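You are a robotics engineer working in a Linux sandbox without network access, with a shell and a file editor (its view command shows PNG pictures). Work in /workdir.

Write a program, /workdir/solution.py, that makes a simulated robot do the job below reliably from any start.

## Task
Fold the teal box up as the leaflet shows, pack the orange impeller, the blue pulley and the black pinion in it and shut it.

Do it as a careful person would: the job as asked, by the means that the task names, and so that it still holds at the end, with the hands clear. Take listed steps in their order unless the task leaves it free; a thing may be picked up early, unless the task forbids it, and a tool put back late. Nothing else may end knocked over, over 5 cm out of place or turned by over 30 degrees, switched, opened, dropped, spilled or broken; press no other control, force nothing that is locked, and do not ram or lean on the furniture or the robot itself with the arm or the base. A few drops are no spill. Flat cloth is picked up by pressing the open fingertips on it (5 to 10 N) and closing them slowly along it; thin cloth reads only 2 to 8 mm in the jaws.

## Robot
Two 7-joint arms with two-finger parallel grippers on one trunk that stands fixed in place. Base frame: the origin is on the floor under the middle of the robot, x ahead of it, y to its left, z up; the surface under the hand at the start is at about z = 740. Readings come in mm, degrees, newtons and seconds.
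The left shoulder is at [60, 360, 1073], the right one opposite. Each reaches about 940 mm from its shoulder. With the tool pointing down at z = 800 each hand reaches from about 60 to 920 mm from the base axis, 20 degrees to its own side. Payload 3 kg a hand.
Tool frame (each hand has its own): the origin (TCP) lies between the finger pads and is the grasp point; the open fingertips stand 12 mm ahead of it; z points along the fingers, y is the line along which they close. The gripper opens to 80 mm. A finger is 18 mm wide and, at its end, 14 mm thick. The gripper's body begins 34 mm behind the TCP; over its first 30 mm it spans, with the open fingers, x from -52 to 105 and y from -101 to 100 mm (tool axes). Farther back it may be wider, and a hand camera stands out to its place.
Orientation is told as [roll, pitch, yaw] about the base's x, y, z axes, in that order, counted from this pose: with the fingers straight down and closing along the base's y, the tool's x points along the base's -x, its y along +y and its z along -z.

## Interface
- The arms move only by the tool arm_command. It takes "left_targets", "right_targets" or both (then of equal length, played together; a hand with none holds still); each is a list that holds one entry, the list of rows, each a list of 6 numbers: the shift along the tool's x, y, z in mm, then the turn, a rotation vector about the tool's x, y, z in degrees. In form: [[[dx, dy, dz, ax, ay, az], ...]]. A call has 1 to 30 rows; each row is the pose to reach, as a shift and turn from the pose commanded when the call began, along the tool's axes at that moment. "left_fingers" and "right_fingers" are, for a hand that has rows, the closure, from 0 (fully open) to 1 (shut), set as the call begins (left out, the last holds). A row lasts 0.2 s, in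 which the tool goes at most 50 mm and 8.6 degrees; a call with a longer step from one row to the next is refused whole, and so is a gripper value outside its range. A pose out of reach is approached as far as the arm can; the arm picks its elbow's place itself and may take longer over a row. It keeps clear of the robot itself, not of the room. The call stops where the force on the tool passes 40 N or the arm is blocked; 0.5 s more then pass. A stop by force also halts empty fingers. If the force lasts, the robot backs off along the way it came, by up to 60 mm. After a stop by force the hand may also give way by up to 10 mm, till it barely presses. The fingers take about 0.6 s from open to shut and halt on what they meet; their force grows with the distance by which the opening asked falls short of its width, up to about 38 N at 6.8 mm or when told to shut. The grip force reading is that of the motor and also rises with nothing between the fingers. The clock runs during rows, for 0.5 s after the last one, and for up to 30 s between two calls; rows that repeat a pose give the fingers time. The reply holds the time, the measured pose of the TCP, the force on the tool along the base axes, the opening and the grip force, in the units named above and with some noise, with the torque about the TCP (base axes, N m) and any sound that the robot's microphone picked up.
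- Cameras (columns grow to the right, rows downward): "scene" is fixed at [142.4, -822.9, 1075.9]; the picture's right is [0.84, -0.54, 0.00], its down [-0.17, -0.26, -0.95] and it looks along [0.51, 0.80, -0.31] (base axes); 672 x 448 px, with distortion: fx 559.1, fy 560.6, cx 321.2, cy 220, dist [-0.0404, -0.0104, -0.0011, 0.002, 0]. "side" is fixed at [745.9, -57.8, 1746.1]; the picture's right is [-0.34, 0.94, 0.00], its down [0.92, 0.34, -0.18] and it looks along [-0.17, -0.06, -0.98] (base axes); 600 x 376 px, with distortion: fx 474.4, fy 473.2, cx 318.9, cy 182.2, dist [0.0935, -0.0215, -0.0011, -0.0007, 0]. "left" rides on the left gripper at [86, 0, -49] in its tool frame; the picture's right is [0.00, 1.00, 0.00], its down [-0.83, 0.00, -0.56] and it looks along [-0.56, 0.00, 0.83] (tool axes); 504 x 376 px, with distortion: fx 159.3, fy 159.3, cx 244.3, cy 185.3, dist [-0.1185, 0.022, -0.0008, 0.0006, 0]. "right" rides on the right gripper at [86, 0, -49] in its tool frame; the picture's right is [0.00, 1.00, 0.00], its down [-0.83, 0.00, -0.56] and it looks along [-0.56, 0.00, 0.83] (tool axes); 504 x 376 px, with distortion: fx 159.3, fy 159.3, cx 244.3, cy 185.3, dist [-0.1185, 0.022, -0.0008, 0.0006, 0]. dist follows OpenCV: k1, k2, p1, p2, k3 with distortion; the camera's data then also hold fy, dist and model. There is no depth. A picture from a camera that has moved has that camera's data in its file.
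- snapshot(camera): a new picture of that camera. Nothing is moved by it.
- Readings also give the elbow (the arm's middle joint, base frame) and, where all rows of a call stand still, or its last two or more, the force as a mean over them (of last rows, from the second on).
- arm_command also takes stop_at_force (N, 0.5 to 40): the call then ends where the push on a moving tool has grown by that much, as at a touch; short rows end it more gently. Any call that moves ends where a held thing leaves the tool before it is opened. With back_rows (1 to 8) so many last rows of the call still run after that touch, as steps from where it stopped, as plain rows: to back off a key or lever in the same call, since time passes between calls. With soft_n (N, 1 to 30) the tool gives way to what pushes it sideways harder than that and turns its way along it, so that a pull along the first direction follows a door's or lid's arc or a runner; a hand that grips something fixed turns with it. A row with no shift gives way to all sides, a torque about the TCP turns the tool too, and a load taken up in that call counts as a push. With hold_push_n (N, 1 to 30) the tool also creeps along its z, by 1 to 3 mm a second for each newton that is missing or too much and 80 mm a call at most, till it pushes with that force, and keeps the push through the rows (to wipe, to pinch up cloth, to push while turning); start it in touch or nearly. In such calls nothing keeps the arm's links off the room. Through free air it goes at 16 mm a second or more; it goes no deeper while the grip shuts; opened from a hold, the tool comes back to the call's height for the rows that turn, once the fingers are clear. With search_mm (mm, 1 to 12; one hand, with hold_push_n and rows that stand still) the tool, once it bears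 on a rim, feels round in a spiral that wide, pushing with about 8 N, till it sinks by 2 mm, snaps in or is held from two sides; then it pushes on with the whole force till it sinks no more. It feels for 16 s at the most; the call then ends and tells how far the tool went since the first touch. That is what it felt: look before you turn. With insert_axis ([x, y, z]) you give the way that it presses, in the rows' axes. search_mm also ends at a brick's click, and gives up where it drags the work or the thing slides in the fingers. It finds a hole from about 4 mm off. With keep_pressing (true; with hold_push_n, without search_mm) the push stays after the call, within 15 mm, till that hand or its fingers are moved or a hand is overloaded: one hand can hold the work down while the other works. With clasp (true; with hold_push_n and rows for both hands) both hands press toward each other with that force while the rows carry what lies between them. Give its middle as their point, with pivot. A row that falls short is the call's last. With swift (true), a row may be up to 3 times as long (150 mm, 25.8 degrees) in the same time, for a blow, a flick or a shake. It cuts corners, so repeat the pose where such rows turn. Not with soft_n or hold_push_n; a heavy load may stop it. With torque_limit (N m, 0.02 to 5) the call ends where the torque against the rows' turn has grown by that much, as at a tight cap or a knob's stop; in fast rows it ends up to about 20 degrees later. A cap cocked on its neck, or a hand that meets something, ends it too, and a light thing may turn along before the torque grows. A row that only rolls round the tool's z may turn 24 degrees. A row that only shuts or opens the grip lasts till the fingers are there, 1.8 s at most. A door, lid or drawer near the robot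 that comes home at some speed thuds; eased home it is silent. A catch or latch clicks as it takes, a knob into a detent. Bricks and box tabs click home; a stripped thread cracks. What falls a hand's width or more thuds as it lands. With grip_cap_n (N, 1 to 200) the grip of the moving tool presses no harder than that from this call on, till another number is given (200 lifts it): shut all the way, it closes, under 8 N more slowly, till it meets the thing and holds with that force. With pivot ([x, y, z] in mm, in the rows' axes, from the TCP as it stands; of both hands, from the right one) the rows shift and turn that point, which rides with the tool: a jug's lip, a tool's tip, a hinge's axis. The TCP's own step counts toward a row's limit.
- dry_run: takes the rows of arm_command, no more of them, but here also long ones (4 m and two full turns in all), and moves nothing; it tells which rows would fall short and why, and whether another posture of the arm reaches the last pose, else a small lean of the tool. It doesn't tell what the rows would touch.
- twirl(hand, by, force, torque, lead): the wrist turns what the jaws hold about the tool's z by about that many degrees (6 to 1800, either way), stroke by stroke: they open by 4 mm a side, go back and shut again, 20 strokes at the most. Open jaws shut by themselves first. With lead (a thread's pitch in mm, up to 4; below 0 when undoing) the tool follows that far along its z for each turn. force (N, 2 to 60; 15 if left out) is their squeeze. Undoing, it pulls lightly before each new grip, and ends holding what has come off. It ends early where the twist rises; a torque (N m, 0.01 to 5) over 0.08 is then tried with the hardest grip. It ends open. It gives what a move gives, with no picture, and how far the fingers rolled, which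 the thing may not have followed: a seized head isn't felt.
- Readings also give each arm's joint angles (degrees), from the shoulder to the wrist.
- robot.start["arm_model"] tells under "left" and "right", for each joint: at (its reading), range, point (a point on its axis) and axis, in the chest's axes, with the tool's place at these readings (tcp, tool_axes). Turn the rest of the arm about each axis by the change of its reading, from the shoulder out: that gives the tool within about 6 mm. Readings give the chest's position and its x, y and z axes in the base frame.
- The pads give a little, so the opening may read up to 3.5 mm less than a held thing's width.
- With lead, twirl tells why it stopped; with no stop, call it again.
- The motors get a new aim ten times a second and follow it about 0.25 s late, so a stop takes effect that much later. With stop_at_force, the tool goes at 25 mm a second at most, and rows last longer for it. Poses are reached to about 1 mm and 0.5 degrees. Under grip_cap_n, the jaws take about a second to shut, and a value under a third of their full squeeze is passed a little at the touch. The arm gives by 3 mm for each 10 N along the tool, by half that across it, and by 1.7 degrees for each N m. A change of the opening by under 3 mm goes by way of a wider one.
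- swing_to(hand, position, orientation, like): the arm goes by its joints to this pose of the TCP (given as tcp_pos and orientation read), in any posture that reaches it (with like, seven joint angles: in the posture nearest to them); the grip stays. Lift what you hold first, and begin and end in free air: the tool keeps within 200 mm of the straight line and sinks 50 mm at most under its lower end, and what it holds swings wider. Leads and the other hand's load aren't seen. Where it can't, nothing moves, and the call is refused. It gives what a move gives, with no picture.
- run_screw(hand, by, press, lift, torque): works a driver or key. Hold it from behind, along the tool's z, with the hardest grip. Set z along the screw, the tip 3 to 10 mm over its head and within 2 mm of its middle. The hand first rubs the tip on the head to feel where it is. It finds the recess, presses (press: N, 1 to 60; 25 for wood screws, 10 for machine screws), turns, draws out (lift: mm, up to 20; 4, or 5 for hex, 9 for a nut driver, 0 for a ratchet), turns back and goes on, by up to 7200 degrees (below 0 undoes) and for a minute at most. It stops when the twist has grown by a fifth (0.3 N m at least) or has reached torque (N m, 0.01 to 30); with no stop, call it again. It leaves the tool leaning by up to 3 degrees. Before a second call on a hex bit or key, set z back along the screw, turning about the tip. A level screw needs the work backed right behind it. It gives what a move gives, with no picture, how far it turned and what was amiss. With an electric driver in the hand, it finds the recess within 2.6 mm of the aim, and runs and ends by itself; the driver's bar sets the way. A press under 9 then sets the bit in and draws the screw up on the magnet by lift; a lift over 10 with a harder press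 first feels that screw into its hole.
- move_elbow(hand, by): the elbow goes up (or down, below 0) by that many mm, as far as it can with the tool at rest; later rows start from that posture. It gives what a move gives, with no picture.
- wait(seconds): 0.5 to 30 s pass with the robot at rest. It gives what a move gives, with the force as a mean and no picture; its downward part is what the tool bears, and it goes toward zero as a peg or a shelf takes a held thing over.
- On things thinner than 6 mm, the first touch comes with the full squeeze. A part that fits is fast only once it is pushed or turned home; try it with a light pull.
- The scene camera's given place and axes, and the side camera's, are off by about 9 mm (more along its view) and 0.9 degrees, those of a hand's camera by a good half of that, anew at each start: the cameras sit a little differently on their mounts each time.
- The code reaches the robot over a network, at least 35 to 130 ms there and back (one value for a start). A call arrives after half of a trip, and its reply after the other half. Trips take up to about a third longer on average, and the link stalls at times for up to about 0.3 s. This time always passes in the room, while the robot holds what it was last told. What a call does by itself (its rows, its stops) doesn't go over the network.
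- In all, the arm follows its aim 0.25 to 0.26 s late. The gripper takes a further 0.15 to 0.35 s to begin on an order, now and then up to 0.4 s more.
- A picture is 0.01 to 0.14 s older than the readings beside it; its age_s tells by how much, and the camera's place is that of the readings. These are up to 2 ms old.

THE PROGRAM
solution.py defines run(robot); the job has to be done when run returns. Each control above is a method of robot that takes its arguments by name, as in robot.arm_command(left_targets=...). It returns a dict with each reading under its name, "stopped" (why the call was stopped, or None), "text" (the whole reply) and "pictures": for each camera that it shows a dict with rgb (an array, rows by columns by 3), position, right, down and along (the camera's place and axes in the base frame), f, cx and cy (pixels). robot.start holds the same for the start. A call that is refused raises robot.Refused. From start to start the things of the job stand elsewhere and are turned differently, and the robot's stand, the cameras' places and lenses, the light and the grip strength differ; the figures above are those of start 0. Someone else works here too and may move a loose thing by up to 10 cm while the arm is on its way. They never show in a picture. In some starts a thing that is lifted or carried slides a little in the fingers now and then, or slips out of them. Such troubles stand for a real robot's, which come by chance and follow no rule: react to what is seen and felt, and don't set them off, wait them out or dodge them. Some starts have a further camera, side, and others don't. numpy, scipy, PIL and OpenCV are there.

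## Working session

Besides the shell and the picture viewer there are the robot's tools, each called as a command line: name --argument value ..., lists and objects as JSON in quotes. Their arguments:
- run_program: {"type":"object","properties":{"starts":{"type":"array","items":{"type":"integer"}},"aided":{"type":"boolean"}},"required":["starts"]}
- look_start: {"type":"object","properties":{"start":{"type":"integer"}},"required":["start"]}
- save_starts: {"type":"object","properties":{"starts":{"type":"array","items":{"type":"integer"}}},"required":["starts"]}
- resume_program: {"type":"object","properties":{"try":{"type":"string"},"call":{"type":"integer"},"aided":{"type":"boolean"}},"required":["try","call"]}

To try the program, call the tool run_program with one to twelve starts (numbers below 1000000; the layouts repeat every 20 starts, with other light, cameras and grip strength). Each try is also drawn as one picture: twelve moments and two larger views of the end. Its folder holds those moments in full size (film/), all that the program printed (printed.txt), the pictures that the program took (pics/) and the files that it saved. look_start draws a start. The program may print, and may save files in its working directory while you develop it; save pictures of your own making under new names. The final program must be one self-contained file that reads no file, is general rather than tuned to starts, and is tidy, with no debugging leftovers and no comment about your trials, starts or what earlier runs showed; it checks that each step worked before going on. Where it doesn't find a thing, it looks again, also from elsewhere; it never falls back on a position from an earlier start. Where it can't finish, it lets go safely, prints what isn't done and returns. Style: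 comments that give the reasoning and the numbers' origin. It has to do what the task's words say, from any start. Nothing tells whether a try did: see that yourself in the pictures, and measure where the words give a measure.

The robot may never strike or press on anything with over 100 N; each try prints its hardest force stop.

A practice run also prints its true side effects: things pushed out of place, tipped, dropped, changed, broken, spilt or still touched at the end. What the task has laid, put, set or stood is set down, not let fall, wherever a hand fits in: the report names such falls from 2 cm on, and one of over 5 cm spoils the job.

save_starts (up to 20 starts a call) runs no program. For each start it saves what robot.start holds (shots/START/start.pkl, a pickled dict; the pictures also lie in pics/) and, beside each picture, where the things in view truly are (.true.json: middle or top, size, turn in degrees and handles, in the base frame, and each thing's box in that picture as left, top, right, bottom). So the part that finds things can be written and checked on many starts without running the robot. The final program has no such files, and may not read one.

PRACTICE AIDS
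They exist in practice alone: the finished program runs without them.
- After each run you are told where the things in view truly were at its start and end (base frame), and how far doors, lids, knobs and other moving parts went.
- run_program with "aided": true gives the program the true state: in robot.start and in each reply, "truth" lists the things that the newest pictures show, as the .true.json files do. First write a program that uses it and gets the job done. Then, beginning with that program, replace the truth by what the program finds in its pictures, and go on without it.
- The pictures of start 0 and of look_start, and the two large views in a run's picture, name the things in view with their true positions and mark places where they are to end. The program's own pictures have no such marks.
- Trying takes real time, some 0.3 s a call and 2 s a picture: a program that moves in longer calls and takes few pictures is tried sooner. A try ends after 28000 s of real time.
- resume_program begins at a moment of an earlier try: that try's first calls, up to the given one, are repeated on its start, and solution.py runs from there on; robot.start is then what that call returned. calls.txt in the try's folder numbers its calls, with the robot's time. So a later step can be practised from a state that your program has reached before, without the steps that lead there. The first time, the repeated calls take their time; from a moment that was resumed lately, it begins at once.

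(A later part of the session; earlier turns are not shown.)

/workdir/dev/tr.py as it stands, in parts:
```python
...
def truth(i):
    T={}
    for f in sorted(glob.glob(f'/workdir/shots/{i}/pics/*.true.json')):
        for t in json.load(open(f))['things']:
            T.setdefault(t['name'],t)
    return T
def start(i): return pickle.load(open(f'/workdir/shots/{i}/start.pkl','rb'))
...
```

View /workdir/dev/v/a.png

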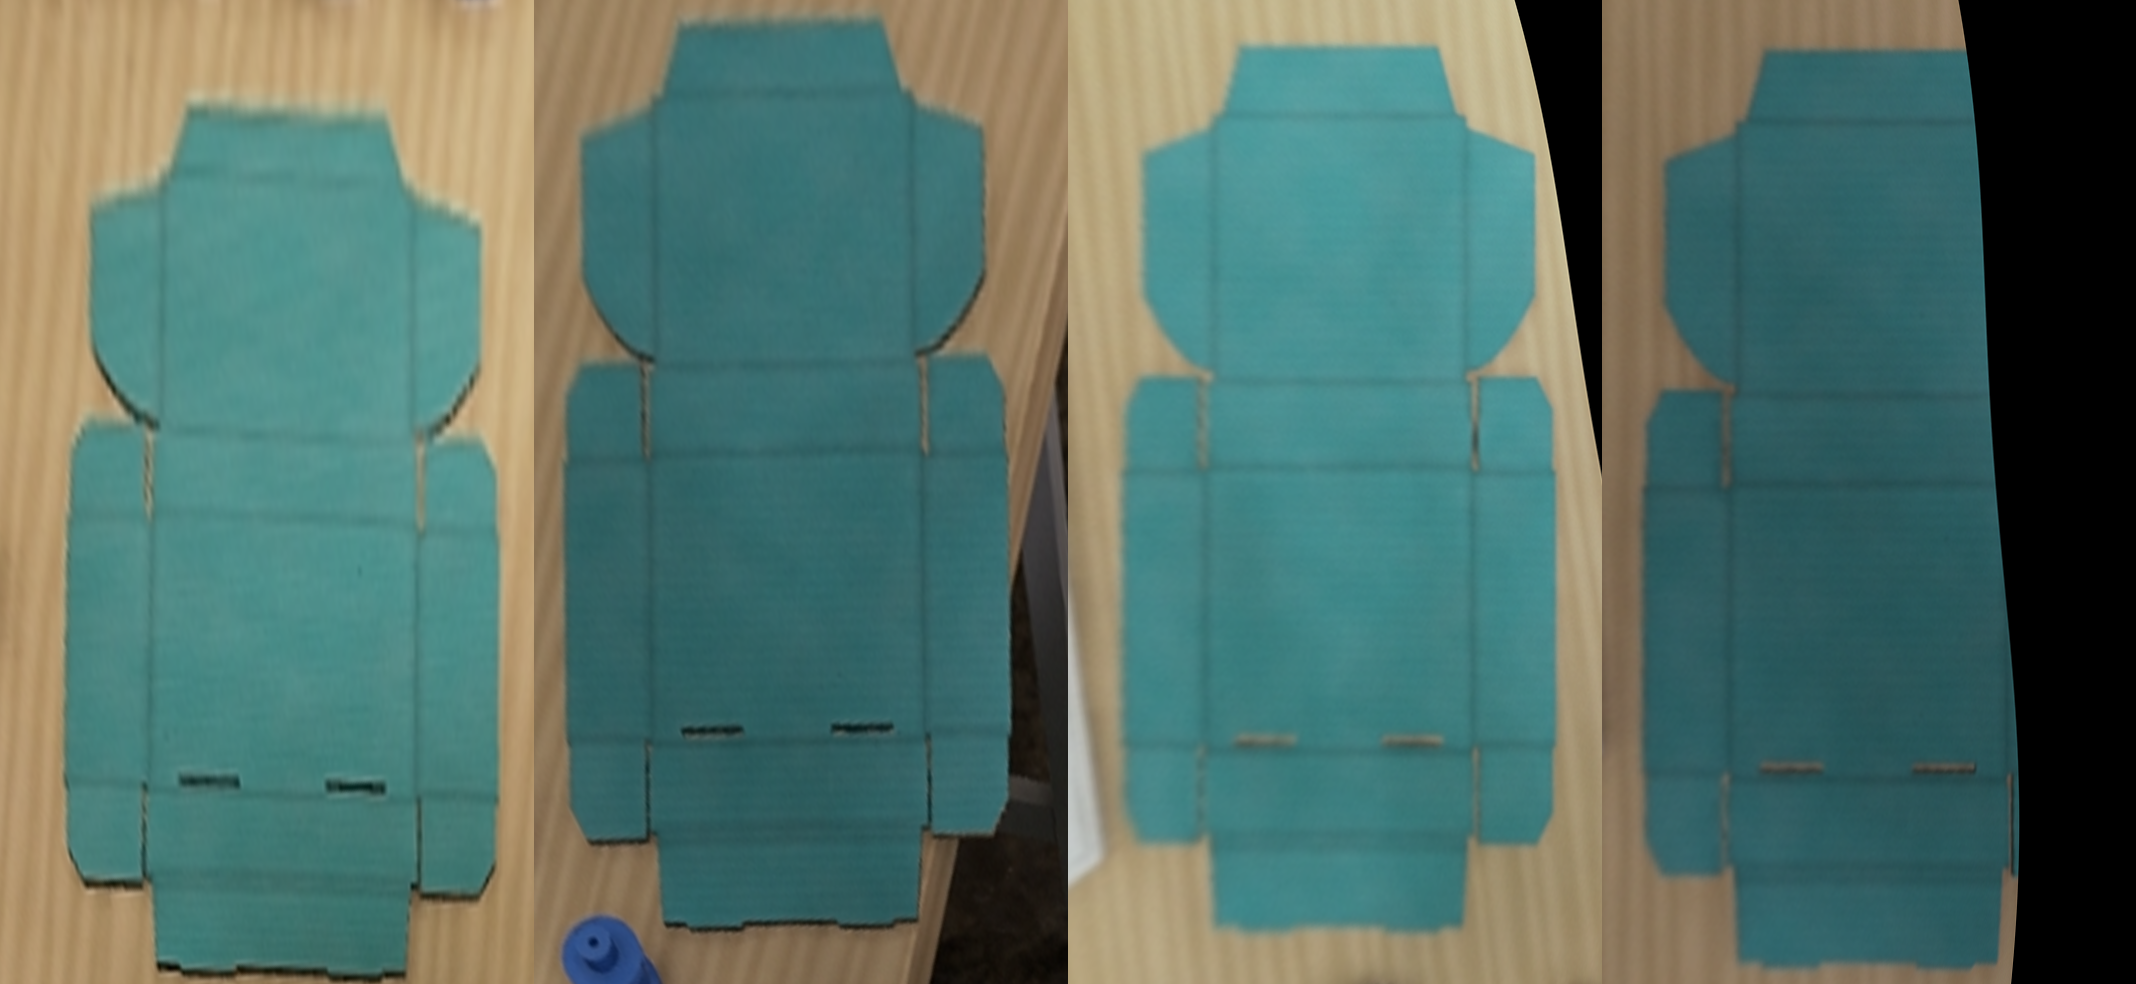

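View /workdir/dev/v/b.png

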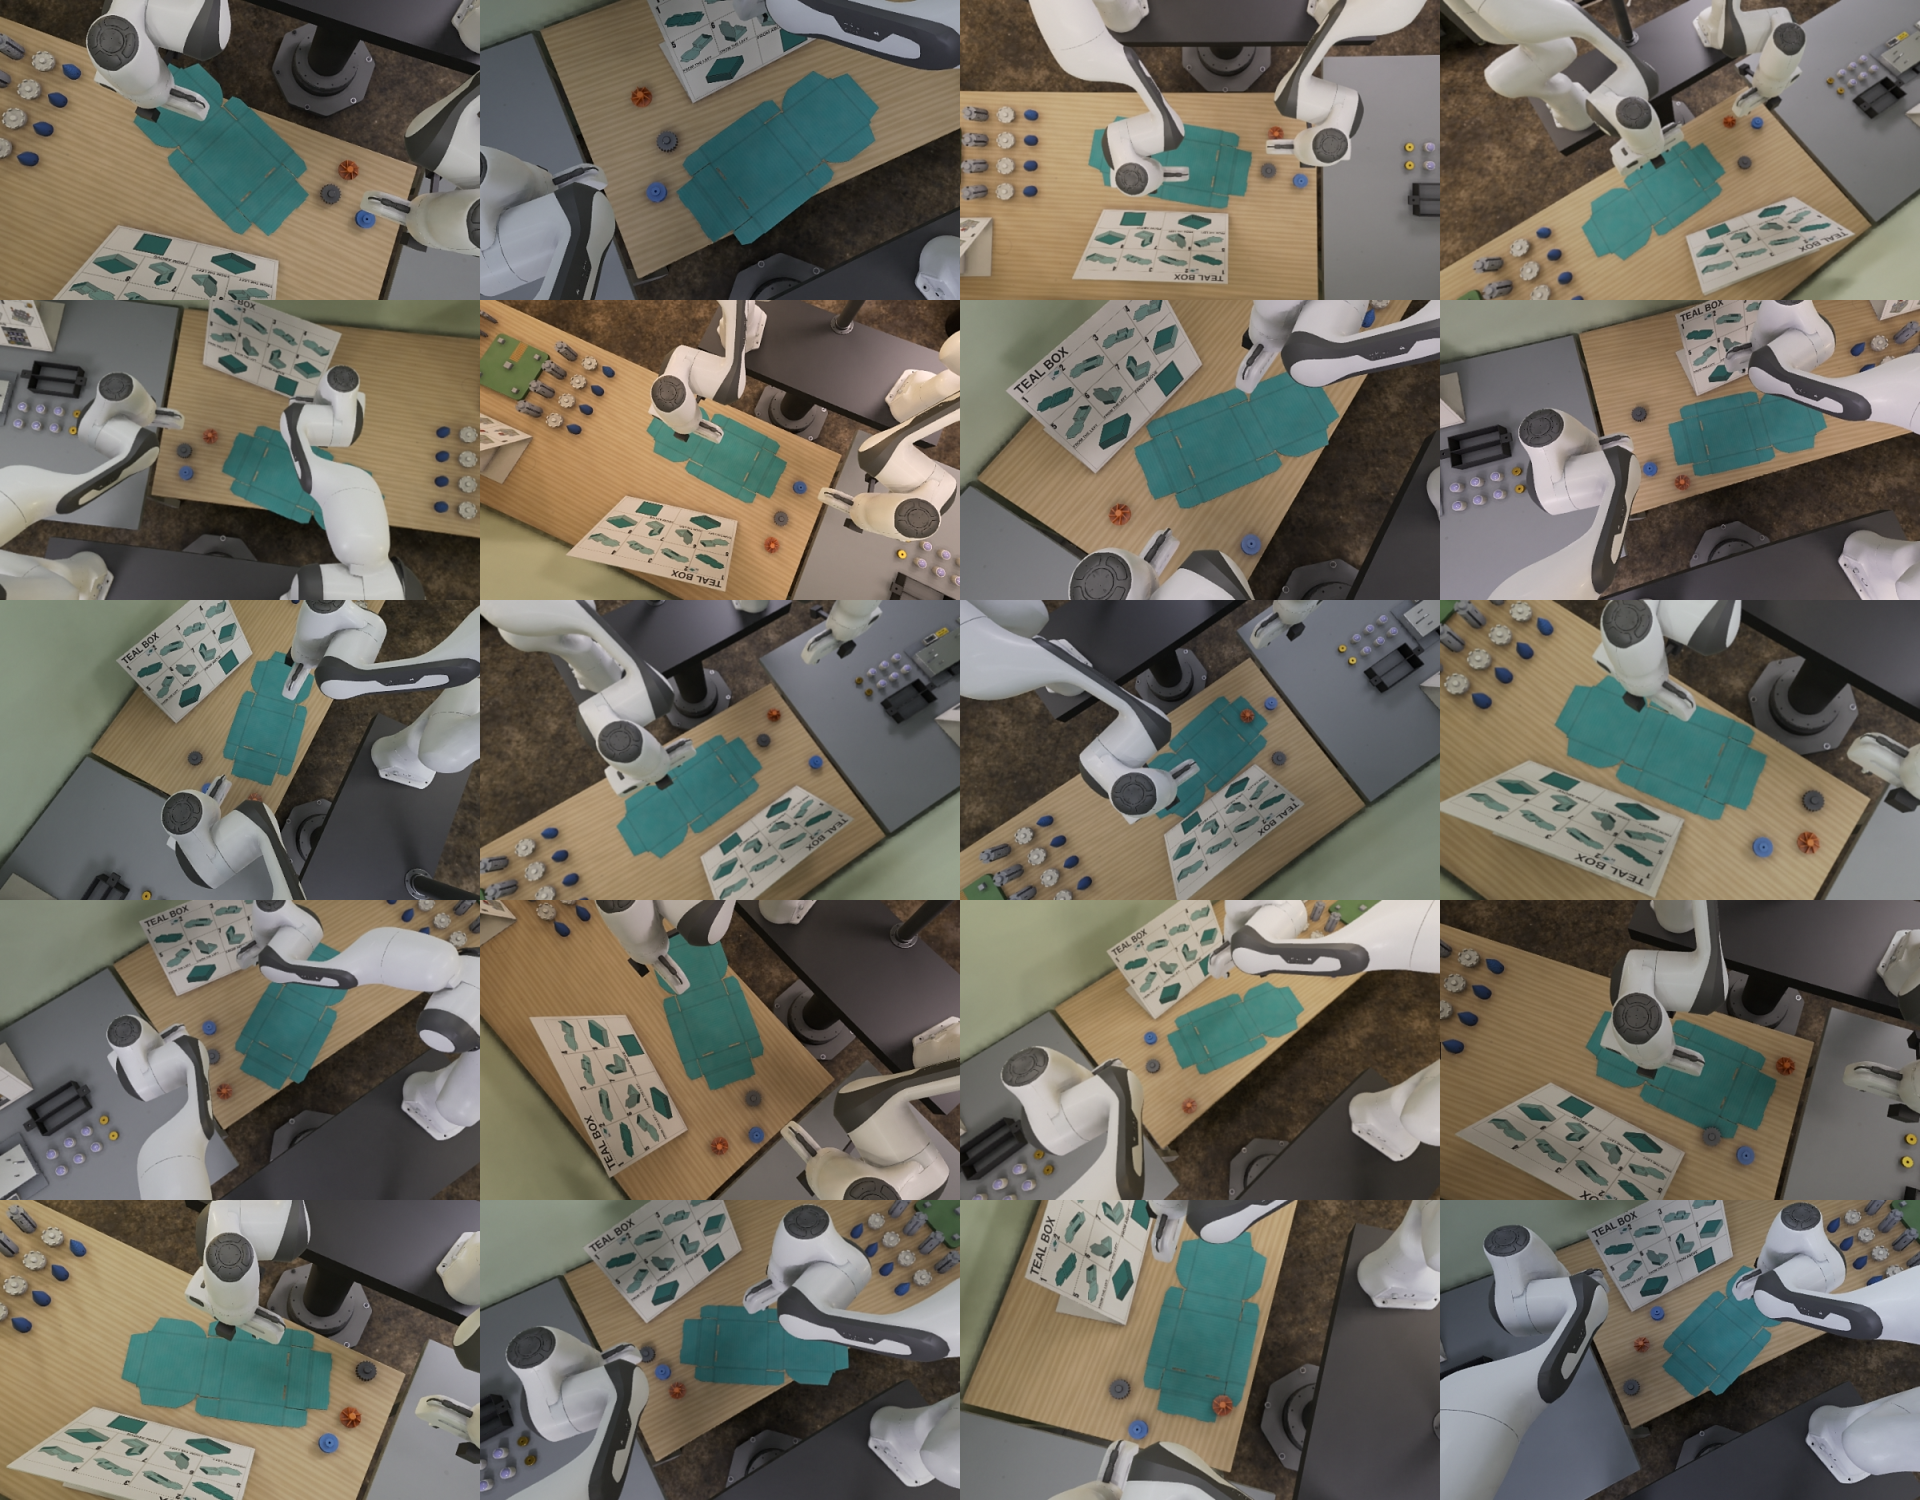

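```bash
cd /workdir; cat > dev/lib.py <<'E'
import numpy as np, cv2, time, pickle
from scipy.spatial.transform import Rotation as Rot, Slerp
DOWN = np.diag([-1., 1., -1.])
def rot(axis, deg):
    a = np.array({'x':[1,0,0],'y':[0,1,0],'z':[0,0,1]}[axis] if isinstance(axis,str) else axis, float)
    return Rot.from_rotvec(a/np.linalg.norm(a)*np.radians(deg)).as_matrix()
def V(*a): return np.array(a, float)
class Rig:
    def __init__(s, robot):
        s.robot = robot; s.r = robot.start; s.cmd = {}; s.truth = {}; s.n=0
        for h in ('left','right'): s.cmd[h] = s.pose(h)
        s.note(robot.start)
    def note(s, r):
        if 'left_tcp_pos' in r: s.r = r
        s.n+=1
        for t in r.get('truth') or []:
            if isinstance(t, dict): s.truth[t['name']] = dict(t, at=s.n)
    def pose(s, h):
        return (V(*s.r[h+'_tcp_pos']), Rot.from_euler('xyz', s.r[h+'_orientation'], degrees=True).as_matrix() @ DOWN)
    def force(s,h): return V(*s.r[h+'_wrist_force'])
    def path(s, start, poses, mm, deg):
        out = []; p0, R0 = start
        for p, R in poses:
            rv = Rot.from_matrix(R0.T @ R).as_rotvec()
            n = max(1, int(np.ceil(max(np.linalg.norm(p-p0)/mm, np.degrees(np.linalg.norm(rv))/deg))))
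            out += [(p0+(p-p0)*k/n, R0 @ Rot.from_rotvec(rv*k/n).as_matrix()) for k in range(1, n+1)]
            p0, R0 = p, R
        return out
    def rows(s,h,P):
        p0,R0 = s.cmd[h]
        return [[[float(v) for v in np.r_[R0.T@(p-p0), np.degrees(Rot.from_matrix(R0.T@R).as_rotvec())]] for p,R in P]]
    def go(s, left=None, right=None, mm=40, deg=8, lf=None, rf=None, **kw):
        P = {}
        for h, q, f in (('left', left, lf), ('right', right, rf)):
            if q is None and f is not None: q = [s.cmd[h]]*4
            if q is not None: P[h] = s.path(s.cmd[h], [q] if isinstance(q, tuple) else q, mm, deg)
        n = max(map(len, P.values()))
        for h in P: P[h] += [P[h][-1]]*(n-len(P[h]))
        for i in range(0, n, 30):
            a = {h+'_targets': s.rows(h,P[h][i:i+30]) for h in P}
            if lf is not None: a['left_fingers'] = lf
            if rf is not None: a['right_fingers'] = rf
            r = s.robot.arm_command(**a, **kw); s.note(r)
            for h in P: s.cmd[h] = P[h][i:i+30][-1]
            if r['stopped'] or 'hold_push_n' in kw:
                for h in P: s.cmd[h] = s.pose(h)
            if r['stopped']:
                print('   STOP', r['stopped']); break
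        return r
    def snap(s, cam, name=None):
        r = s.robot.snapshot(camera=cam); s.note(r)
        p = r['pictures'][cam]
        if name: pickle.dump((p,s.truth,{k:v for k,v in s.r.items() if k!='pictures'}), open(name+'.pkl','wb'))
        return p
    def frame(s):
        b = s.truth['teal box']; s.O = V(b['centre'][0], b['centre'][1], 740); s.B = rot('z', b['yaw'])
    def W(s, p, R): return (s.O + s.B @ V(*p), s.B @ R)
    def show(s, tag=''):
        t = f"{tag} t={s.r['clock']:.1f}"
        for h in ('left','right'):
            p,R = s.pose(h)
            t += f" | {h[0]} {np.round(s.B.T@(p-s.O),1)} F{np.round(s.B.T@s.force(h),1)} g{s.r[h+'_finger_gap']:.1f}"
        print(t)
    def angles(s,tag=''):
        ab=lambda n:''.join(w[0] for w in n[9:].split())
        b=s.truth['teal box']
        print(tag,'box',b['centre'],b['yaw'],'tilt',b['tilt'],' '.join(f"{ab(n)}={t['now']:.0f}"+('' if t['at']==s.n else '?') for n,t in sorted(s.truth.items()) if 'now' in t))
E
cat > dev/mk.sh <<'E'
#!/bin/bash
cat /workdir/dev/lib.py "$@" > /workdir/solution.py
E
chmod +x dev/mk.sh
cat > dev/e1.py <<'E'
def run(robot):
    import os
    print(os.getcwd(), [m for m in dir(robot) if not m.startswith('_')])
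    g = Rig(robot); print(type(robot.start['truth']), str(robot.start['truth'])[:300]); g.frame()
    t=time.time()
    # look at the leaflet from near
    r = g.go(right=(V(720,-200,930), rot('y',-25)@DOWN), left=(V(560,250,950),DOWN), lf=1)
    print(time.time()-t, list(r), list(r.get('pictures',{}))); print(r['text'])
    g.snap('right','leaf'); g.snap('scene')
    r = g.go(right=(V(500,-200,930), DOWN))
    r = g.go(right=g.W((60,0,110), rot('z',180)@DOWN))
    g.snap('right','b1')
    r = g.go(right=g.W((60,-130,90), rot('z',180)@DOWN))
    g.snap('right','b2')
    r = g.go(right=g.W((60,200,110), rot('z',180)@DOWN))
    g.snap('right','b3')
    r = g.go(right=g.W((0,300,60), rot('z',90)@DOWN),rf=1)
    g.snap('scene','f1'); 
    r = g.go(right=g.W((0,300,60), rot('z',180)@DOWN),rf=0)
    g.snap('scene','f2'); 
    r = g.go(right=g.W((0,0,30), rot('z',180)@DOWN),rf=1)
    r = g.go(right=g.W((0,0,0), rot('z',180)@DOWN),stop_at_force=3,mm=3); print(r['text']); g.show()
    r=robot.wait(seconds=1); g.note(r); g.show()
    r = g.go(right=g.W((0,0,60), rot('z',180)@DOWN)); g.show()
    print(robot.dry_run(right_targets=[[[0,0,0,0,0,90]]]))
E
dev/mk.sh dev/e1.py
```

```text
(no output)
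```

run_program --starts '[2]' --aided true

```text
start 2: the program ran to its end; ended at 23 s after 19 calls; force stops 0; side effects: none; picture: runs/002_start2/film.png
truly, at the start (base frame, mm): teal box middle [580.0, -120.0, 742.0], turned 170.0 degrees; orange impeller middle [476.0, 163.0, 752.0], turned 87.0 degrees; teal box inside top [580.0, -122.0, 743.0], turned 170.0 degrees; blue pulley middle [633.0, 243.0, 753.0], turned -96.0 degrees; black pinion middle [599.0, 138.0, 753.0], turned -170.0 degrees; teal box back wall middle [561.0, -231.0, 742.0], turned to -0.1 degrees (shut 90.0, open 0.0); teal box left back ear middle [667.0, -249.0, 742.0], turned to -0.0 degrees (shut 90.0, open 0.0); teal box left side middle [686.0, -138.0, 742.0], turned to -0.0 degrees (shut 90.0, open 0.0); box leaflet middle [835.0, -209.0, 873.0], turned -92.0 degrees; teal box right back ear middle [456.0, -212.0, 742.0], turned to -0.0 degrees (shut 90.0, open 0.0); teal box lid middle [543.0, -336.0, 741.0], turned to 0.1 degrees (shut 90.0, open 0.0); teal box left lid wing middle [638.0, -356.0, 741.0], turned to 0.0 degrees (shut 90.0, open 0.0); teal box right side middle [474.0, -102.0, 742.0], turned to -0.0 degrees (shut 90.0, open 0.0); teal box right lid wing middle [447.0, -323.0, 741.0], turned to 0.0 degrees (shut 90.0, open 0.0); teal box front wall middle [599.0, -10.0, 742.0], turned to 0.0 degrees (shut 90.0, open 0.0); teal box left front ear middle [705.0, -28.0, 742.0], turned to 0.0 degrees (shut 90.0, open 0.0)
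truly, at the end (base frame, mm): teal box middle [581.0, -120.0, 741.0], turned 170.0 degrees; orange impeller middle [476.0, 163.0, 752.0], turned 87.0 degrees; teal box inside top [580.0, -122.0, 743.0], turned 170.0 degrees; blue pulley middle [633.0, 243.0, 753.0], turned -96.0 degrees; black pinion middle [599.0, 138.0, 753.0], turned -170.0 degrees; teal box right side middle [475.0, -102.0, 742.0], turned to 0.0 degrees (shut 90.0, open 0.0); teal box left side middle [686.0, -138.0, 742.0], turned to 0.0 degrees (shut 90.0, open 0.0); teal box back wall middle [562.0, -231.0, 741.0], turned to 0.0 degrees (shut 90.0, open 0.0); teal box front wall middle [600.0, -10.0, 742.0], turned to 0.0 degrees (shut 90.0, open 0.0); teal box wall top middle [604.0, 19.0, 742.0], turned to 0.0 degrees (shut 90.0, open 0.0); teal box right back ear middle [456.0, -212.0, 742.0], turned to 0.0 degrees (shut 90.0, open 0.0); teal box right front ear middle [494.0, 9.0, 742.0], turned to 0.0 degrees (shut 90.0, open 0.0); teal box left back ear middle [667.0, -248.0, 742.0], turned to 0.0 degrees (shut 90.0, open 0.0); teal box left front ear middle [705.0, -27.0, 742.0], turned to 0.0 degrees (shut 90.0, open 0.0); teal box inner wall middle [609.0, 47.0, 742.0], turned to -0.0 degrees (shut 90.0, open 0.0); teal box lid middle [543.0, -336.0, 741.0], turned to -0.0 degrees (shut 90.0, open 0.0)
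truly, parts that move: teal box back wall turns from 90 (shut) to 0 (open) degrees: -0.1 at the start, -0.1 to 0 on the way, 0 at the end; teal box left back ear turns from 90 (shut) to 0 (open) degrees: -0 at the start, -0 to -0 on the way, 0 at the end; teal box left side turns from 90 (shut) to 0 (open) degrees: -0 at the start, -0 to -0 on the way, 0 at the end; teal box right back ear turns from 90 (shut) to 0 (open) degrees: -0 at the start, -0 to -0 on the way, 0 at the end; teal box lid turns from 90 (shut) to 0 (open) degrees: 0.1 at the start, -0 to 0.1 on the way, -0 at the end; teal box left lid wing turns from 90 (shut) to 0 (open) degrees: 0 at the start, 0 to 0 on the way, 0 at the end; teal box right side turns from 90 (shut) to 0 (open) degrees: -0 at the start, -0 to -0 on the way, 0 at the end; teal box right lid wing turns from 90 (shut) to 0 (open) degrees: 0 at the start, 0 to 0 on the way, 0 at the end
.0}, {'name': 'blue pulley', 'centre': [633.0, 243.0, 753.0], 'size': [46.0, 46.0, 27.0], 'yaw': -96.0, 'tilt': 0, 'foot_top_z': [740.0, 767.0]}, {'name': 'black pinion', 'centre': [599.0, 138.0, 753.0], 'size': [52.0, 52.0, 26.0], 'yaw': -170.0, 'tilt': 0, 'foot_top_z': [740.0, 766.0]}, {'name': 'teal box right side', 'centre': [475.0, -102.0, 742.0], 'moves': 'turns', 'axis': [0.17, 0.99, 0.0], 'pivot': [500.0, -106.0, 741.0], 'now': 0.0, 'shut_open': [90.0, 0.0]}, {'name': 'teal box left side', 'centre': [686.0, -138.0, 742.0], 'moves': 'turns', 'axis': [-0.17, -0.99, 0.0], 'pivot': [661.0, -134.0, 741.0], 'now': 0.0, 'shut_open': [90.0, 0.0]}, {'name': 'teal box back wall', 'centre': [562.0, -231.0, 741.0], 'moves': 'turns', 'axis': [-0.99, 0.17, 0.0], 'pivot': [566.0, -206.0, 741.0], 'now': 0.0, 'shut_open': [90.0, 0.0]}, {'name': 'teal box front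 wall', 'centre': [600.0, -10.0, 742.0], 'moves': 'turns', 'axis': [0.99, -0.17, 0.0], 'pivot': [595.0, -35.0, 741.0], 'now': 0.0, 'shut_open': [90.0, 0.0]}, {'name': 'teal box wall top', 'centre': [604.0, 19.0, 742.0], 'moves': 'turns', 'axis': [0.99, -0.17, 0.0], 'pivot': [604.0, 15.0, 742.0], 'now': 0.0, 'shut_open': [90.0, 0.0]}, {'name': 'teal box right back ear', 'centre': [456.0, -212.0, 742.0], 'handles': [[457.0, -235.0, 742.0]], 'moves': 'turns', 'axis': [-0.99, 0.17, 0.0], 'pivot': [460.0, -184.0, 742.0], 'now': 0.0, 'shut_open': [90.0, 0.0]}, {'name': 'teal box right front ear', 'centre': [494.0, 9.0, 742.0], 'handles': [[502.0, 30.0, 742.0]], 'moves': 'turns', 'axis': [0.99, -0.17, 0.0], 'pivot': [488.0, -20.0, 742.0], 'now': 0.0, 'shut_open': [90.0, 0.0]}, {'name': 'teal box left back ear', 'centre': [667.0, -248.0, 742.0], 'handles': [[653.0, -268.0, 742.0]], 'moves': 'turns', 'axis': [-0.99, 0.17, 0.0], 'pivot': [673.0, -220.0, 742.0], 'now': 0.0, 'shut_open': [90.0, 0.0]}, {'name': 'teal box left front ear', 'centre': [705.0, -27.0, 742.0], 'handles': [[699.0, -3.0, 742.0]], 'moves': 'turns', 'axis': [0.99, -0.17, 0.0], 'pivot': [701.0, -56.0, 742.0], 'now': 0.0, 'shut_open': [90.0, 0.0]}, {'name': 'teal box inner wall', 'centre': [609.0, 47.0, 742.0], 'handles': [[612.0, 64.0, 742.0]], 'moves': 'turns', 'axis': [0.99, -0.17, 0.0], 'pivot': [605.0, 22.0, 742.0], 'now': -0.0, 'shut_open': [90.0, 0.0]}, {'name': 'teal box lid', 'centre': [543.0, -336.0, 741.0], 'moves': 'turns', 'axis': [-0.99, 0.17, 0.0], 'pivot': [557.0, -256.0, 741.0], 'now': -0.0, 'shut_open': [90.0, 0.0]}], 'pictures': {}}
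```

```bash
cd /workdir; ls -R runs/002_start2 | head -60; cut -c1-700 runs/002_start2/printed.txt; cat runs/002_start2/calls.txt | cut -c1-200
```

```text
runs/002_start2:
b1.pkl
b2.pkl
b3.pkl
calls.txt
f1.pkl
f2.pkl
film
film.png
leaf.pkl
pics
printed.txt
solution.py

runs/002_start2/film:
00_0s.png
01_2s.png
02_2s.png
03_9s.png
04_9s.png
05_13s.png
06_13s.png
07_16s.png
08_16s.png
09_22s.png
10_22s.png
11_23s.png

runs/002_start2/pics:
000_left.json
000_left.png
000_right.json
000_right.png
000_scene.json
000_scene.png
000_side.json
000_side.png
002_right.json
002_right.png
003_scene.json
003_scene.png
006_right.json
006_right.png
008_right.json
008_right.png
011_right.json
011_right.png
013_scene.json
013_scene.png
015_scene.json
015_scene.png
/workdir/runs/002_start2 ['Refused', 'start']
<class 'list'> [{'name': 'teal box', 'centre': [580.0, -120.0, 742.0], 'size': [163.0, 173.0, 3.0], 'yaw': 170.0, 'tilt': 0, 'foot_top_z': [740.0, 743.0]}, {'name': 'orange impeller', 'centre': [476.0, 163.0, 752.0], 'size': [52.0, 52.0, 24.0], 'yaw': 87.0, 'tilt': 0, 'foot_top_z': [740.0, 764.0]}, {'name': 'teal 
1.5794425010681152 ['stopped', 'text', 'clock', 'left_tcp_pos', 'left_orientation', 'left_wrist_force', 'left_ft_torque', 'left_finger_gap', 'left_grasp_force', 'left_joint angles', 'left_elbow', 'right_tcp_pos', 'right_orientation', 'right_wrist_force', 'right_ft_torque', 'right_finger_gap', 'right_grasp_force', 'right_joint angles', 'right_elbow', "left joints allow a turn about the tool's z of", "right joints allow a turn about the tool's z of", 'chest position', 'chest axes', 'truth', 'pictures'] []
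clock: 1.9
left_tcp_pos: [560.0, 250.3, 949.6]
left_orientation: [0.3, 0.0, -0.1]
left_wrist_force: [0.0, -0.4, -1.0]
left_ft_torque: [0.01, 0.0, -0.02]
left_finger_gap: 0.0
left_grasp_force: 25.5
left_joint angles: [11.2, 3.8, 1.2, 133.6, -0.5, 42.7, 12.7]
left_elbow: [160.6, 337.2, 1385.2]
right_tcp_pos: [719.3, -199.9, 929.6]
right_orientation: [0.1, -24.9, -0.2]
right_wrist_force: [0.2, 0.3, 0.5]
right_ft_torque: [0.0, -0.01, -0.02]
right_finger_gap: 80.0
right_grasp_force: 0.0
right_joint angles: [15.4, 24.5, -2.4, 115.6, -16.6, 16.2, 28.6]
right_elbow: [260.0, -309.5, 1324.2]
left joints allow a turn about the tool's z of: [220.0, -100.0]
right joints allow a turn about the tool's z of: [140.0, -270.0]
chest position: [-0.1, 0.2, 1073.2]
chest axes: [[1.0, 0.0, 0.0], [0.0, 1.0, 0.0], [0.0, 0.0, 1.0]]
   STOP stopped in row 7 (right hand): the force on the tool changed by as much as was asked; the commanded pose now lies on the row's line, as far along as the tool got
clock: 19.9
left_tcp_pos: [560.0, 250.1, 949.6]
left_orientation: [0.3, 0.0, -0.2]
left_wrist_force: [0.2, 0.0, -0.9]
left_ft_torque: [-0.03, 0.0, 0.03]
left_finger_gap: 0.0
left_grasp_force: 25.4
left_joint angles: [11.2, 3.7, 1.3, 133.6, -0.5, 42.8, 12.7]
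left_elbow: [160.6, 337.2, 1385.2]
right_tcp_pos: [579.9, -120.2, 755.5]
right_orientation: [0.2, 0.1, -10.1]
right_wrist_force: [0.1, -1.3, 0.6]
right_ft_torque: [-0.02, 0.0, 0.0]
right_finger_gap: 0.2
right_grasp_force: 25.6
right_joint angles: [20.0, 36.3, 4.2, 119.8, -5.6, 24.1, 38.7]
right_elbow: [293.0, -268.1, 1278.7]
right joints allow a turn about the tool's z of: [120.0, -280.0]
chest position: [-0.1, 0.2, 1073.2]
chest axes: [[1.0, 0.0, 0.0], [0.0, 1.0, 0.0], [0.0, 0.0, 1.0]]
stopped in row 7 (right hand): the force on the tool changed by as much as was asked; the commanded pose now lies on the row's line, as far along as the tool got
 t=19.9 | l [  84.  -361.   209.6] F[-0.2 -0.  -0.9] g0.0 | r [ 0.1  0.2 15.5] F[-0.3  1.3  0.6] g0.2
 t=21.5 | l [  84.  -361.   209.6] F[-0.6 -0.  -0.7] g0.0 | r [-0.   0.1 15.5] F[-0.1  0.2  0.3] g0.2
 t=22.5 | l [  83.7 -360.9  209.5] F[ 1.1  0.5 -0.8] g0.0 | r [-0.   0.2 58.9] F[ 0.5 -0.1 -0.3] g0.2
{'stopped': None, 'text': 'every row is in reach', 'every row is in reach': '', 'truth': [{'name': 'teal box', 'centre': [581.0, -120.0, 741.0], 'size': [163.0, 173.0, 3.0], 'yaw': 170.0, 'tilt': 0, 'foot_top_z': [740.0, 743.0]}, {'name': 'orange impeller', 'centre': [476.0, 163.0, 752.0], 'size': [52.0, 52.0, 24.0], 'yaw': 87.0, 'tilt': 0, 'foot_top_z': [740.0, 764.0]}, {'name': 'teal box inside', 'top': [580.0, -122.0, 743.0], 'size': [136.0, 136.0], 'yaw': 170.0}, {'name': 'blue pulley', 'centre': [633.0, 243.0, 753.0], 'size': [46.0, 46.0, 27.0], 'yaw': -96.0, 'tilt': 0, 'foot_top_z': [740.0, 767.0]}, {'name': 'black pinion', 'centre': [599.0, 138.0, 753.0], 'size': [52.0, 52.0, 26.0], '
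1 1.9 s arm_command
2 2.0 s snapshot
3 2.1 s snapshot
4 3.9 s arm_command
5 5.3 s arm_command
6 5.4 s snapshot
7 6.8 s arm_command
8 7.0 s snapshot
9 9.4 s arm_command
10 9.5 s snapshot
11 12.5 s arm_command
12 12.6 s snapshot
13 15.6 s arm_command
14 15.7 s snapshot
15 17.9 s arm_command
16 19.9 s arm_command
17 21.5 s wait
18 22.5 s arm_command
19 22.6 s dry_run
```

```bash
cd /workdir; cat > dev/mont.py <<'E'
import sys,cv2,numpy as np
# usage: mont.py cols scale file[:x0,y0,x1,y1] ...
cols=int(sys.argv[1]); sc=float(sys.argv[2]); ims=[]
for a in sys.argv[3:]:
    f,_,c=a.partition(':'); im=cv2.imread(f)
    if c: x0,y0,x1,y1=map(int,c.split(',')); im=im[y0:y1,x0:x1]
    im=cv2.resize(im,None,fx=sc,fy=sc,interpolation=cv2.INTER_CUBIC if sc>1 else cv2.INTER_AREA)
    cv2.putText(im,f.split('/')[-1][:-4],(3,14),0,.5,(0,255,255),1); ims.append(im)
H=max(i.shape[0] for i in ims);W=max(i.shape[1] for i in ims)
ims=[cv2.copyMakeBorder(i,0,H-i.shape[0],0,W-i.shape[1],0) for i in ims]
while len(ims)%cols: ims.append(0*ims[0])
cv2.imwrite('/workdir/dev/v/a.png',np.vstack([np.hstack(ims[i:i+cols]) for i in range(0,len(ims),cols)]))
E
P=runs/002_start2/pics; python3 dev/mont.py 3 1.2 $P/002_right.png $P/006_right.png $P/008_right.png $P/011_right.png $P/013_scene.png:180,80,672,448 $P/015_scene.png:180,80,672,448
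```

```text
(no output)
```

View /workdir/dev/v/a.png

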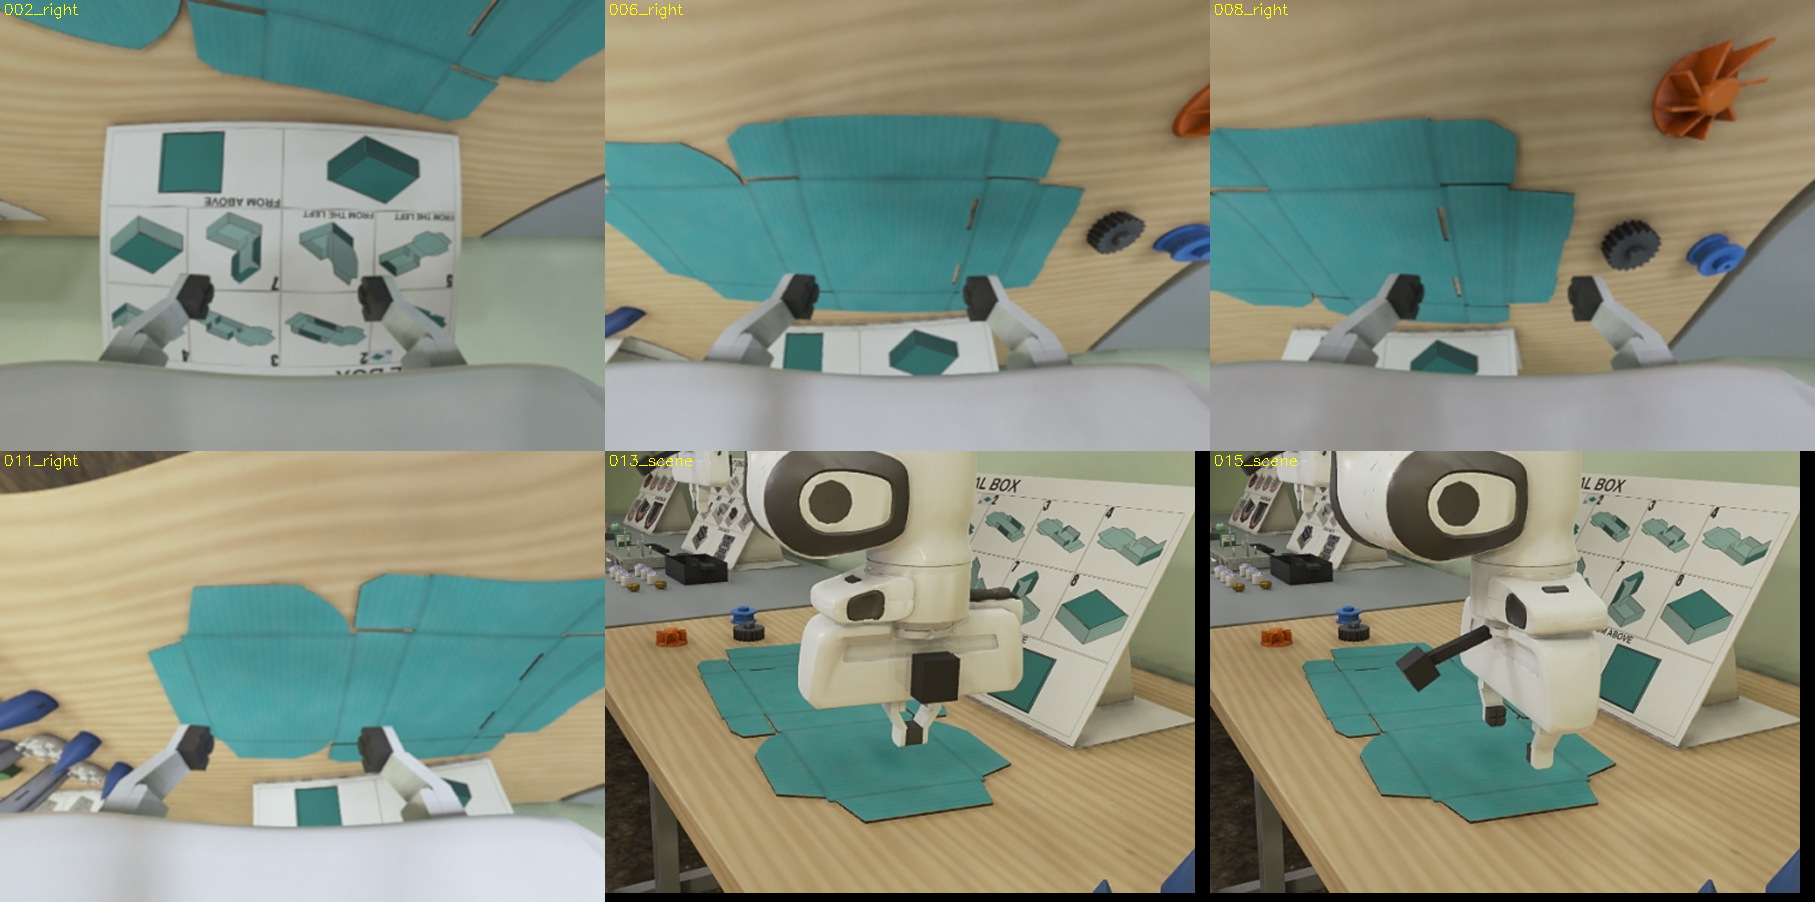

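```bash
cd /workdir; cat > dev/e2.py <<'E'
def run(robot):
    g = Rig(robot); g.frame()
    T = rot('z',180)@DOWN     # tool x (camera) toward box +X
    RL = rot('x',25)@rot('z',-90)@T   # camera toward -Y, leaning out
    RL = rot('x',25)@rot('z',90)@T    # camera toward +Y (up)
    RL = rot('y',-20)@T
    g.go(left=g.W((0,-125,80),RL), right=g.W((150,50,80),rot('y',15)@T), lf=1, rf=1)
    g.go(left=g.W((0,-125,25),RL))
    g.go(left=g.W((0,-125,5),RL),stop_at_force=3,mm=3); g.show()
    g.go(left=[g.cmd['left']]*5,hold_push_n=15,keep_pressing=True); g.show()
    g.go(right=g.W((146,50,25),T))
    g.go(right=g.W((146,50,5),T),stop_at_force=3,mm=2); g.show()
    g.go(right=g.W((146,50,13.2),T)); g.show()
    g.go(right=g.W((135,50,13.2),T),stop_at_force=2,mm=1); g.show()
    x0=(g.B.T@(g.pose('right')[0]-g.O))[0]
    g.snap('scene')
    for th in (5,10,20,30,45,60,75,90):
        a=np.radians(th); r=51.5-0.5
        g.go(right=[g.W((81.5+r*np.cos(a)+1.5*np.sin(a)+9,50,13.2+r*np.sin(a)*0.8),T)]*3,mm=4); g.show(th); g.angles()
    g.snap('scene')
    g.go(right=g.W((150,50,54),T)); g.angles('rel')
    g.note(robot.wait(seconds=5)); g.angles('5s')
    g.snap('scene')
    for th in (110,130,150):
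        a=np.radians(th)
        g.go(right=g.W((150,50,54),T))
        g.go(right=g.W((90,50,54),T),mm=10)
        P=[]
        for t in np.radians(np.arange(90,th+1,5)):
            r=40
            P.append(g.W((81.5+r*np.cos(t)+1.5*np.sin(t)+9,50,12+1.5+r*np.sin(t)-1.5*np.cos(t)),T))
        g.go(right=P+[P[-1]]*2); g.show(th); g.angles()
        g.go(right=P[::-1]+[g.W((150,50,54),T)]); g.angles('rel')
        g.note(robot.wait(seconds=5)); g.angles('5s')
    g.note(robot.wait(seconds=30)); g.angles('30s')
    g.snap('scene')
E
dev/mk.sh dev/e2.py
```

```text
(no output)
```

run_program --starts '[2]' --aided true

```text
start 2: the program ran to its end; ended at 106 s after 38 calls; force stops 0; side effects: flat box front is still touched; flat box roll is still touched; picture: runs/003_start2/film.png
truly, at the start (base frame, mm): teal box middle [580.0, -120.0, 742.0], turned 170.0 degrees; orange impeller middle [476.0, 163.0, 752.0], turned 87.0 degrees; teal box inside top [580.0, -122.0, 743.0], turned 170.0 degrees; blue pulley middle [633.0, 243.0, 753.0], turned -96.0 degrees; black pinion middle [599.0, 138.0, 753.0], turned -170.0 degrees; teal box back wall middle [561.0, -231.0, 742.0], turned to -0.1 degrees (shut 90.0, open 0.0); teal box left back ear middle [667.0, -249.0, 742.0], turned to -0.0 degrees (shut 90.0, open 0.0); teal box left side middle [686.0, -138.0, 742.0], turned to -0.0 degrees (shut 90.0, open 0.0); box leaflet middle [835.0, -209.0, 873.0], turned -92.0 degrees; teal box right back ear middle [456.0, -212.0, 742.0], turned to -0.0 degrees (shut 90.0, open 0.0); teal box lid middle [543.0, -336.0, 741.0], turned to 0.1 degrees (shut 90.0, open 0.0); teal box left lid wing middle [638.0, -356.0, 741.0], turned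 to 0.0 degrees (shut 90.0, open 0.0); teal box right side middle [474.0, -102.0, 742.0], turned to -0.0 degrees (shut 90.0, open 0.0); teal box right lid wing middle [447.0, -323.0, 741.0], turned to 0.0 degrees (shut 90.0, open 0.0); teal box front wall middle [599.0, -10.0, 742.0], turned to 0.0 degrees (shut 90.0, open 0.0); teal box left front ear middle [705.0, -28.0, 742.0], turned to 0.0 degrees (shut 90.0, open 0.0)
truly, at the end (base frame, mm): teal box middle [580.0, -121.0, 742.0], turned 170.0 degrees; orange impeller middle [476.0, 163.0, 752.0], turned 87.0 degrees; teal box inside top [580.0, -122.0, 743.0], turned 170.0 degrees; blue pulley middle [633.0, 243.0, 753.0], turned -96.0 degrees; black pinion middle [599.0, 138.0, 753.0], turned -170.0 degrees; teal box front wall middle [599.0, -10.0, 741.0], turned to -0.1 degrees (shut 90.0, open 0.0); teal box wall top middle [604.0, 18.0, 741.0], turned to 0.6 degrees (shut 90.0, open 0.0); teal box inner wall middle [609.0, 46.0, 742.0], turned to 0.0 degrees (shut 90.0, open 0.0); teal box right side middle [474.0, -103.0, 742.0], turned to 0.0 degrees (shut 90.0, open 0.0); teal box right back ear middle [456.0, -213.0, 742.0], turned to -0.0 degrees (shut 90.0, open 0.0); teal box left front ear middle [704.0, -28.0, 742.0], turned to 0.0 degrees (shut 90.0, open 0.0); teal box right front ear middle [494.0, 8.0, 742.0], turned to 0.0 degrees (shut 90.0, open 0.0); teal box left side middle [686.0, -139.0, 742.0], turned to 0.0 degrees (shut 90.0, open 0.0); teal box back wall middle [561.0, -231.0, 742.0], turned to -0.0 degrees (shut 90.0, open 0.0); teal box right lid wing middle [447.0, -324.0, 741.0], turned to -0.0 degrees (shut 90.0, open 0.0); teal box lid middle [543.0, -337.0, 741.0],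 turned to 0.0 degrees (shut 90.0, open 0.0)
truly, parts that move: teal box back wall turns from 90 (shut) to 0 (open) degrees: -0.1 at the start, -0.1 to -0 on the way, -0 at the end; teal box left back ear turns from 90 (shut) to 0 (open) degrees: -0 at the start, -0 to -0 on the way, -0 at the end; teal box left side turns from 90 (shut) to 0 (open) degrees: -0 at the start, -0 to -0 on the way, 0 at the end; teal box right back ear turns from 90 (shut) to 0 (open) degrees: -0 at the start, -0 to -0 on the way, -0 at the end; teal box lid turns from 90 (shut) to 0 (open) degrees: 0.1 at the start, 0 to 0.1 on the way, 0 at the end; teal box left lid wing turns from 90 (shut) to 0 (open) degrees: 0 at the start, 0 to 0 on the way, 0 at the end; teal box right side turns from 90 (shut) to 0 (open) degrees: -0 at the start, -0 to -0 on the way, 0 at the end; teal box right lid wing turns from 90 (shut) to 0 (open) degrees: 0 at the start, 0 to 0 on the way, -0 at the end
be=-0? lfe=0 llw=0? ls=0 l=0 rbe=-0 rfe=0 rlw=-0 rs=0 wt=0
60 t=23.1 | l [  -0.2 -125.9   17.3] F[-1.6 -1.3 16.5] g0.0 | r [116.9  49.6  48.8] F[-0.2  0.1  0.3] g0.0
 box [580.0, -121.0, 742.0] 170.0 tilt 0 bw=-0 fw=-0 iw=0 lbe=-0? lfe=0 llw=0? ls=0 l=0 rbe=-0 rfe=0 rlw=-0 rs=0 wt=0
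75 t=24.9 | l [  -0.2 -125.9   17.3] F[-2.2 -1.3 16. ] g0.0 | r [105.4  50.   53. ] F[0.5 0.2 0.8] g0.0
 box [580.0, -121.0, 742.0] 170.0 tilt 0 bw=-0 fw=-0 iw=0 lbe=-0? lfe=0 llw=0? ls=0 l=0 rbe=-0 rfe=0 rlw=-0 rs=0 wt=0
90 t=26.7 | l [  -0.2 -125.8   17.3] F[-1.8 -2.3 16.6] g0.0 | r [92.4 49.7 54.4] F[ 0.5 -0.9 -0.1] g0.0
 box [580.0, -121.0, 742.0] 170.0 tilt 0 bw=-0 fw=-0 iw=0 lbe=-0? lfe=0 llw=0? ls=0 l=0 rbe=-0 rfe=0 rlw=-0 rs=0 wt=0
rel box [580.0, -121.0, 742.0] 170.0 tilt 0 bw=-0 fw=-0 iw=0 lbe=-0? lfe=0 llw=0? ls=0 l=0 rbe=-0 rfe=0 rlw=-0 rs=0 wt=0
5s box [580.0, -121.0, 742.0] 170.0 tilt 0 bw=-0 fw=-0 iw=0 lbe=-0? lfe=0 llw=0? ls=0 l=0 rbe=-0 rfe=0 rlw=-0 rs=0 wt=0
110 t=38.3 | l [  -0.2 -125.8   17.3] F[-1.5 -1.7 15.5] g0.0 | r [77.8 49.6 51.6] F[-0.8 -0.6  0. ] g0.0
 box [580.0, -121.0, 742.0] 170.0 tilt 0 bw=-0 fw=-0 iw=0 lbe=-0? lfe=0 llw=0? ls=0 l=0 rbe=-0 rfe=0 rlw=-0 rs=0 wt=0
rel box [580.0, -121.0, 742.0] 170.0 tilt 0 bw=-0 fw=-0 iw=0 lbe=-0? lfe=0 llw=0? ls=0 l=0 rbe=-0 rfe=0 rlw=-0 rs=0 wt=0
5s box [580.0, -121.0, 742.0] 170.0 tilt 0 bw=-0 fw=-0 iw=0 lbe=-0? lfe=0 llw=0? ls=0 l=0 rbe=-0 rfe=0 rlw=-0 rs=0 wt=0
130 t=51.5 | l [-1.000e-01 -1.257e+02  1.730e+01] F[-0.7 -1.9 16.1] g0.0 | r [65.7 49.3 45.2] F[0.7 0.  0.2] g0.0
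 box [580.0, -121.0, 742.0] 170.0 tilt 0 bw=-0 fw=-0 iw=0 lbe=-0? lfe=0 llw=0? ls=0 l=0 rbe=-0 rfe=0 rlw=-0 rs=0 wt=0
rel box [580.0, -121.0, 742.0] 170.0 tilt 0 bw=-0 fw=-0 iw=0 lbe=-0? lfe=0 llw=0? ls=0 l=0 rbe=-0 rfe=0 rlw=-0 rs=0 wt=0
5s box [580.0, -121.0, 742.0] 170.0 tilt 0 bw=-0 fw=-0 iw=0 lbe=-0? lfe=0 llw=0? ls=0 l=0 rbe=-0 rfe=0 rlw=-0 rs=0 wt=1
150 t=66.3 | l [-1.000e-01 -1.257e+02  1.730e+01] F[-1.1 -1.7 16.8] g0.0 | r [56.5 50.  35.1] F[0.7 0.4 0.1] g0.0
 box [580.0, -121.0, 742.0] 170.0 tilt 0 bw=-0 fw=-0 iw=0 lbe=-0 lfe=0 llw=0? ls=0 l=0? rbe=-0 rfe=0 rlw=-0 rs=0 wt=1
rel box [580.0, -121.0, 742.0] 170.0 tilt 0 bw=-0 fw=-0 iw=0 lbe=-0? lfe=0 llw=0? ls=0 l=0 rbe=-0 rfe=0 rlw=-0 rs=0 wt=1
5s box [580.0, -121.0, 742.0] 170.0 tilt 0 bw=-0 fw=-0 iw=0 lbe=-0? lfe=0 llw=0? ls=0 l=0 rbe=-0 rfe=0 rlw=-0 rs=0 wt=1
30s box [580.0, -121.0, 742.0] 170.0 tilt 0 bw=-0 fw=-0 iw=0 lbe=-0? lfe=0 llw=0? ls=0 l=0 rbe=-0 rfe=0 rlw=-0 rs=0 wt=1
```

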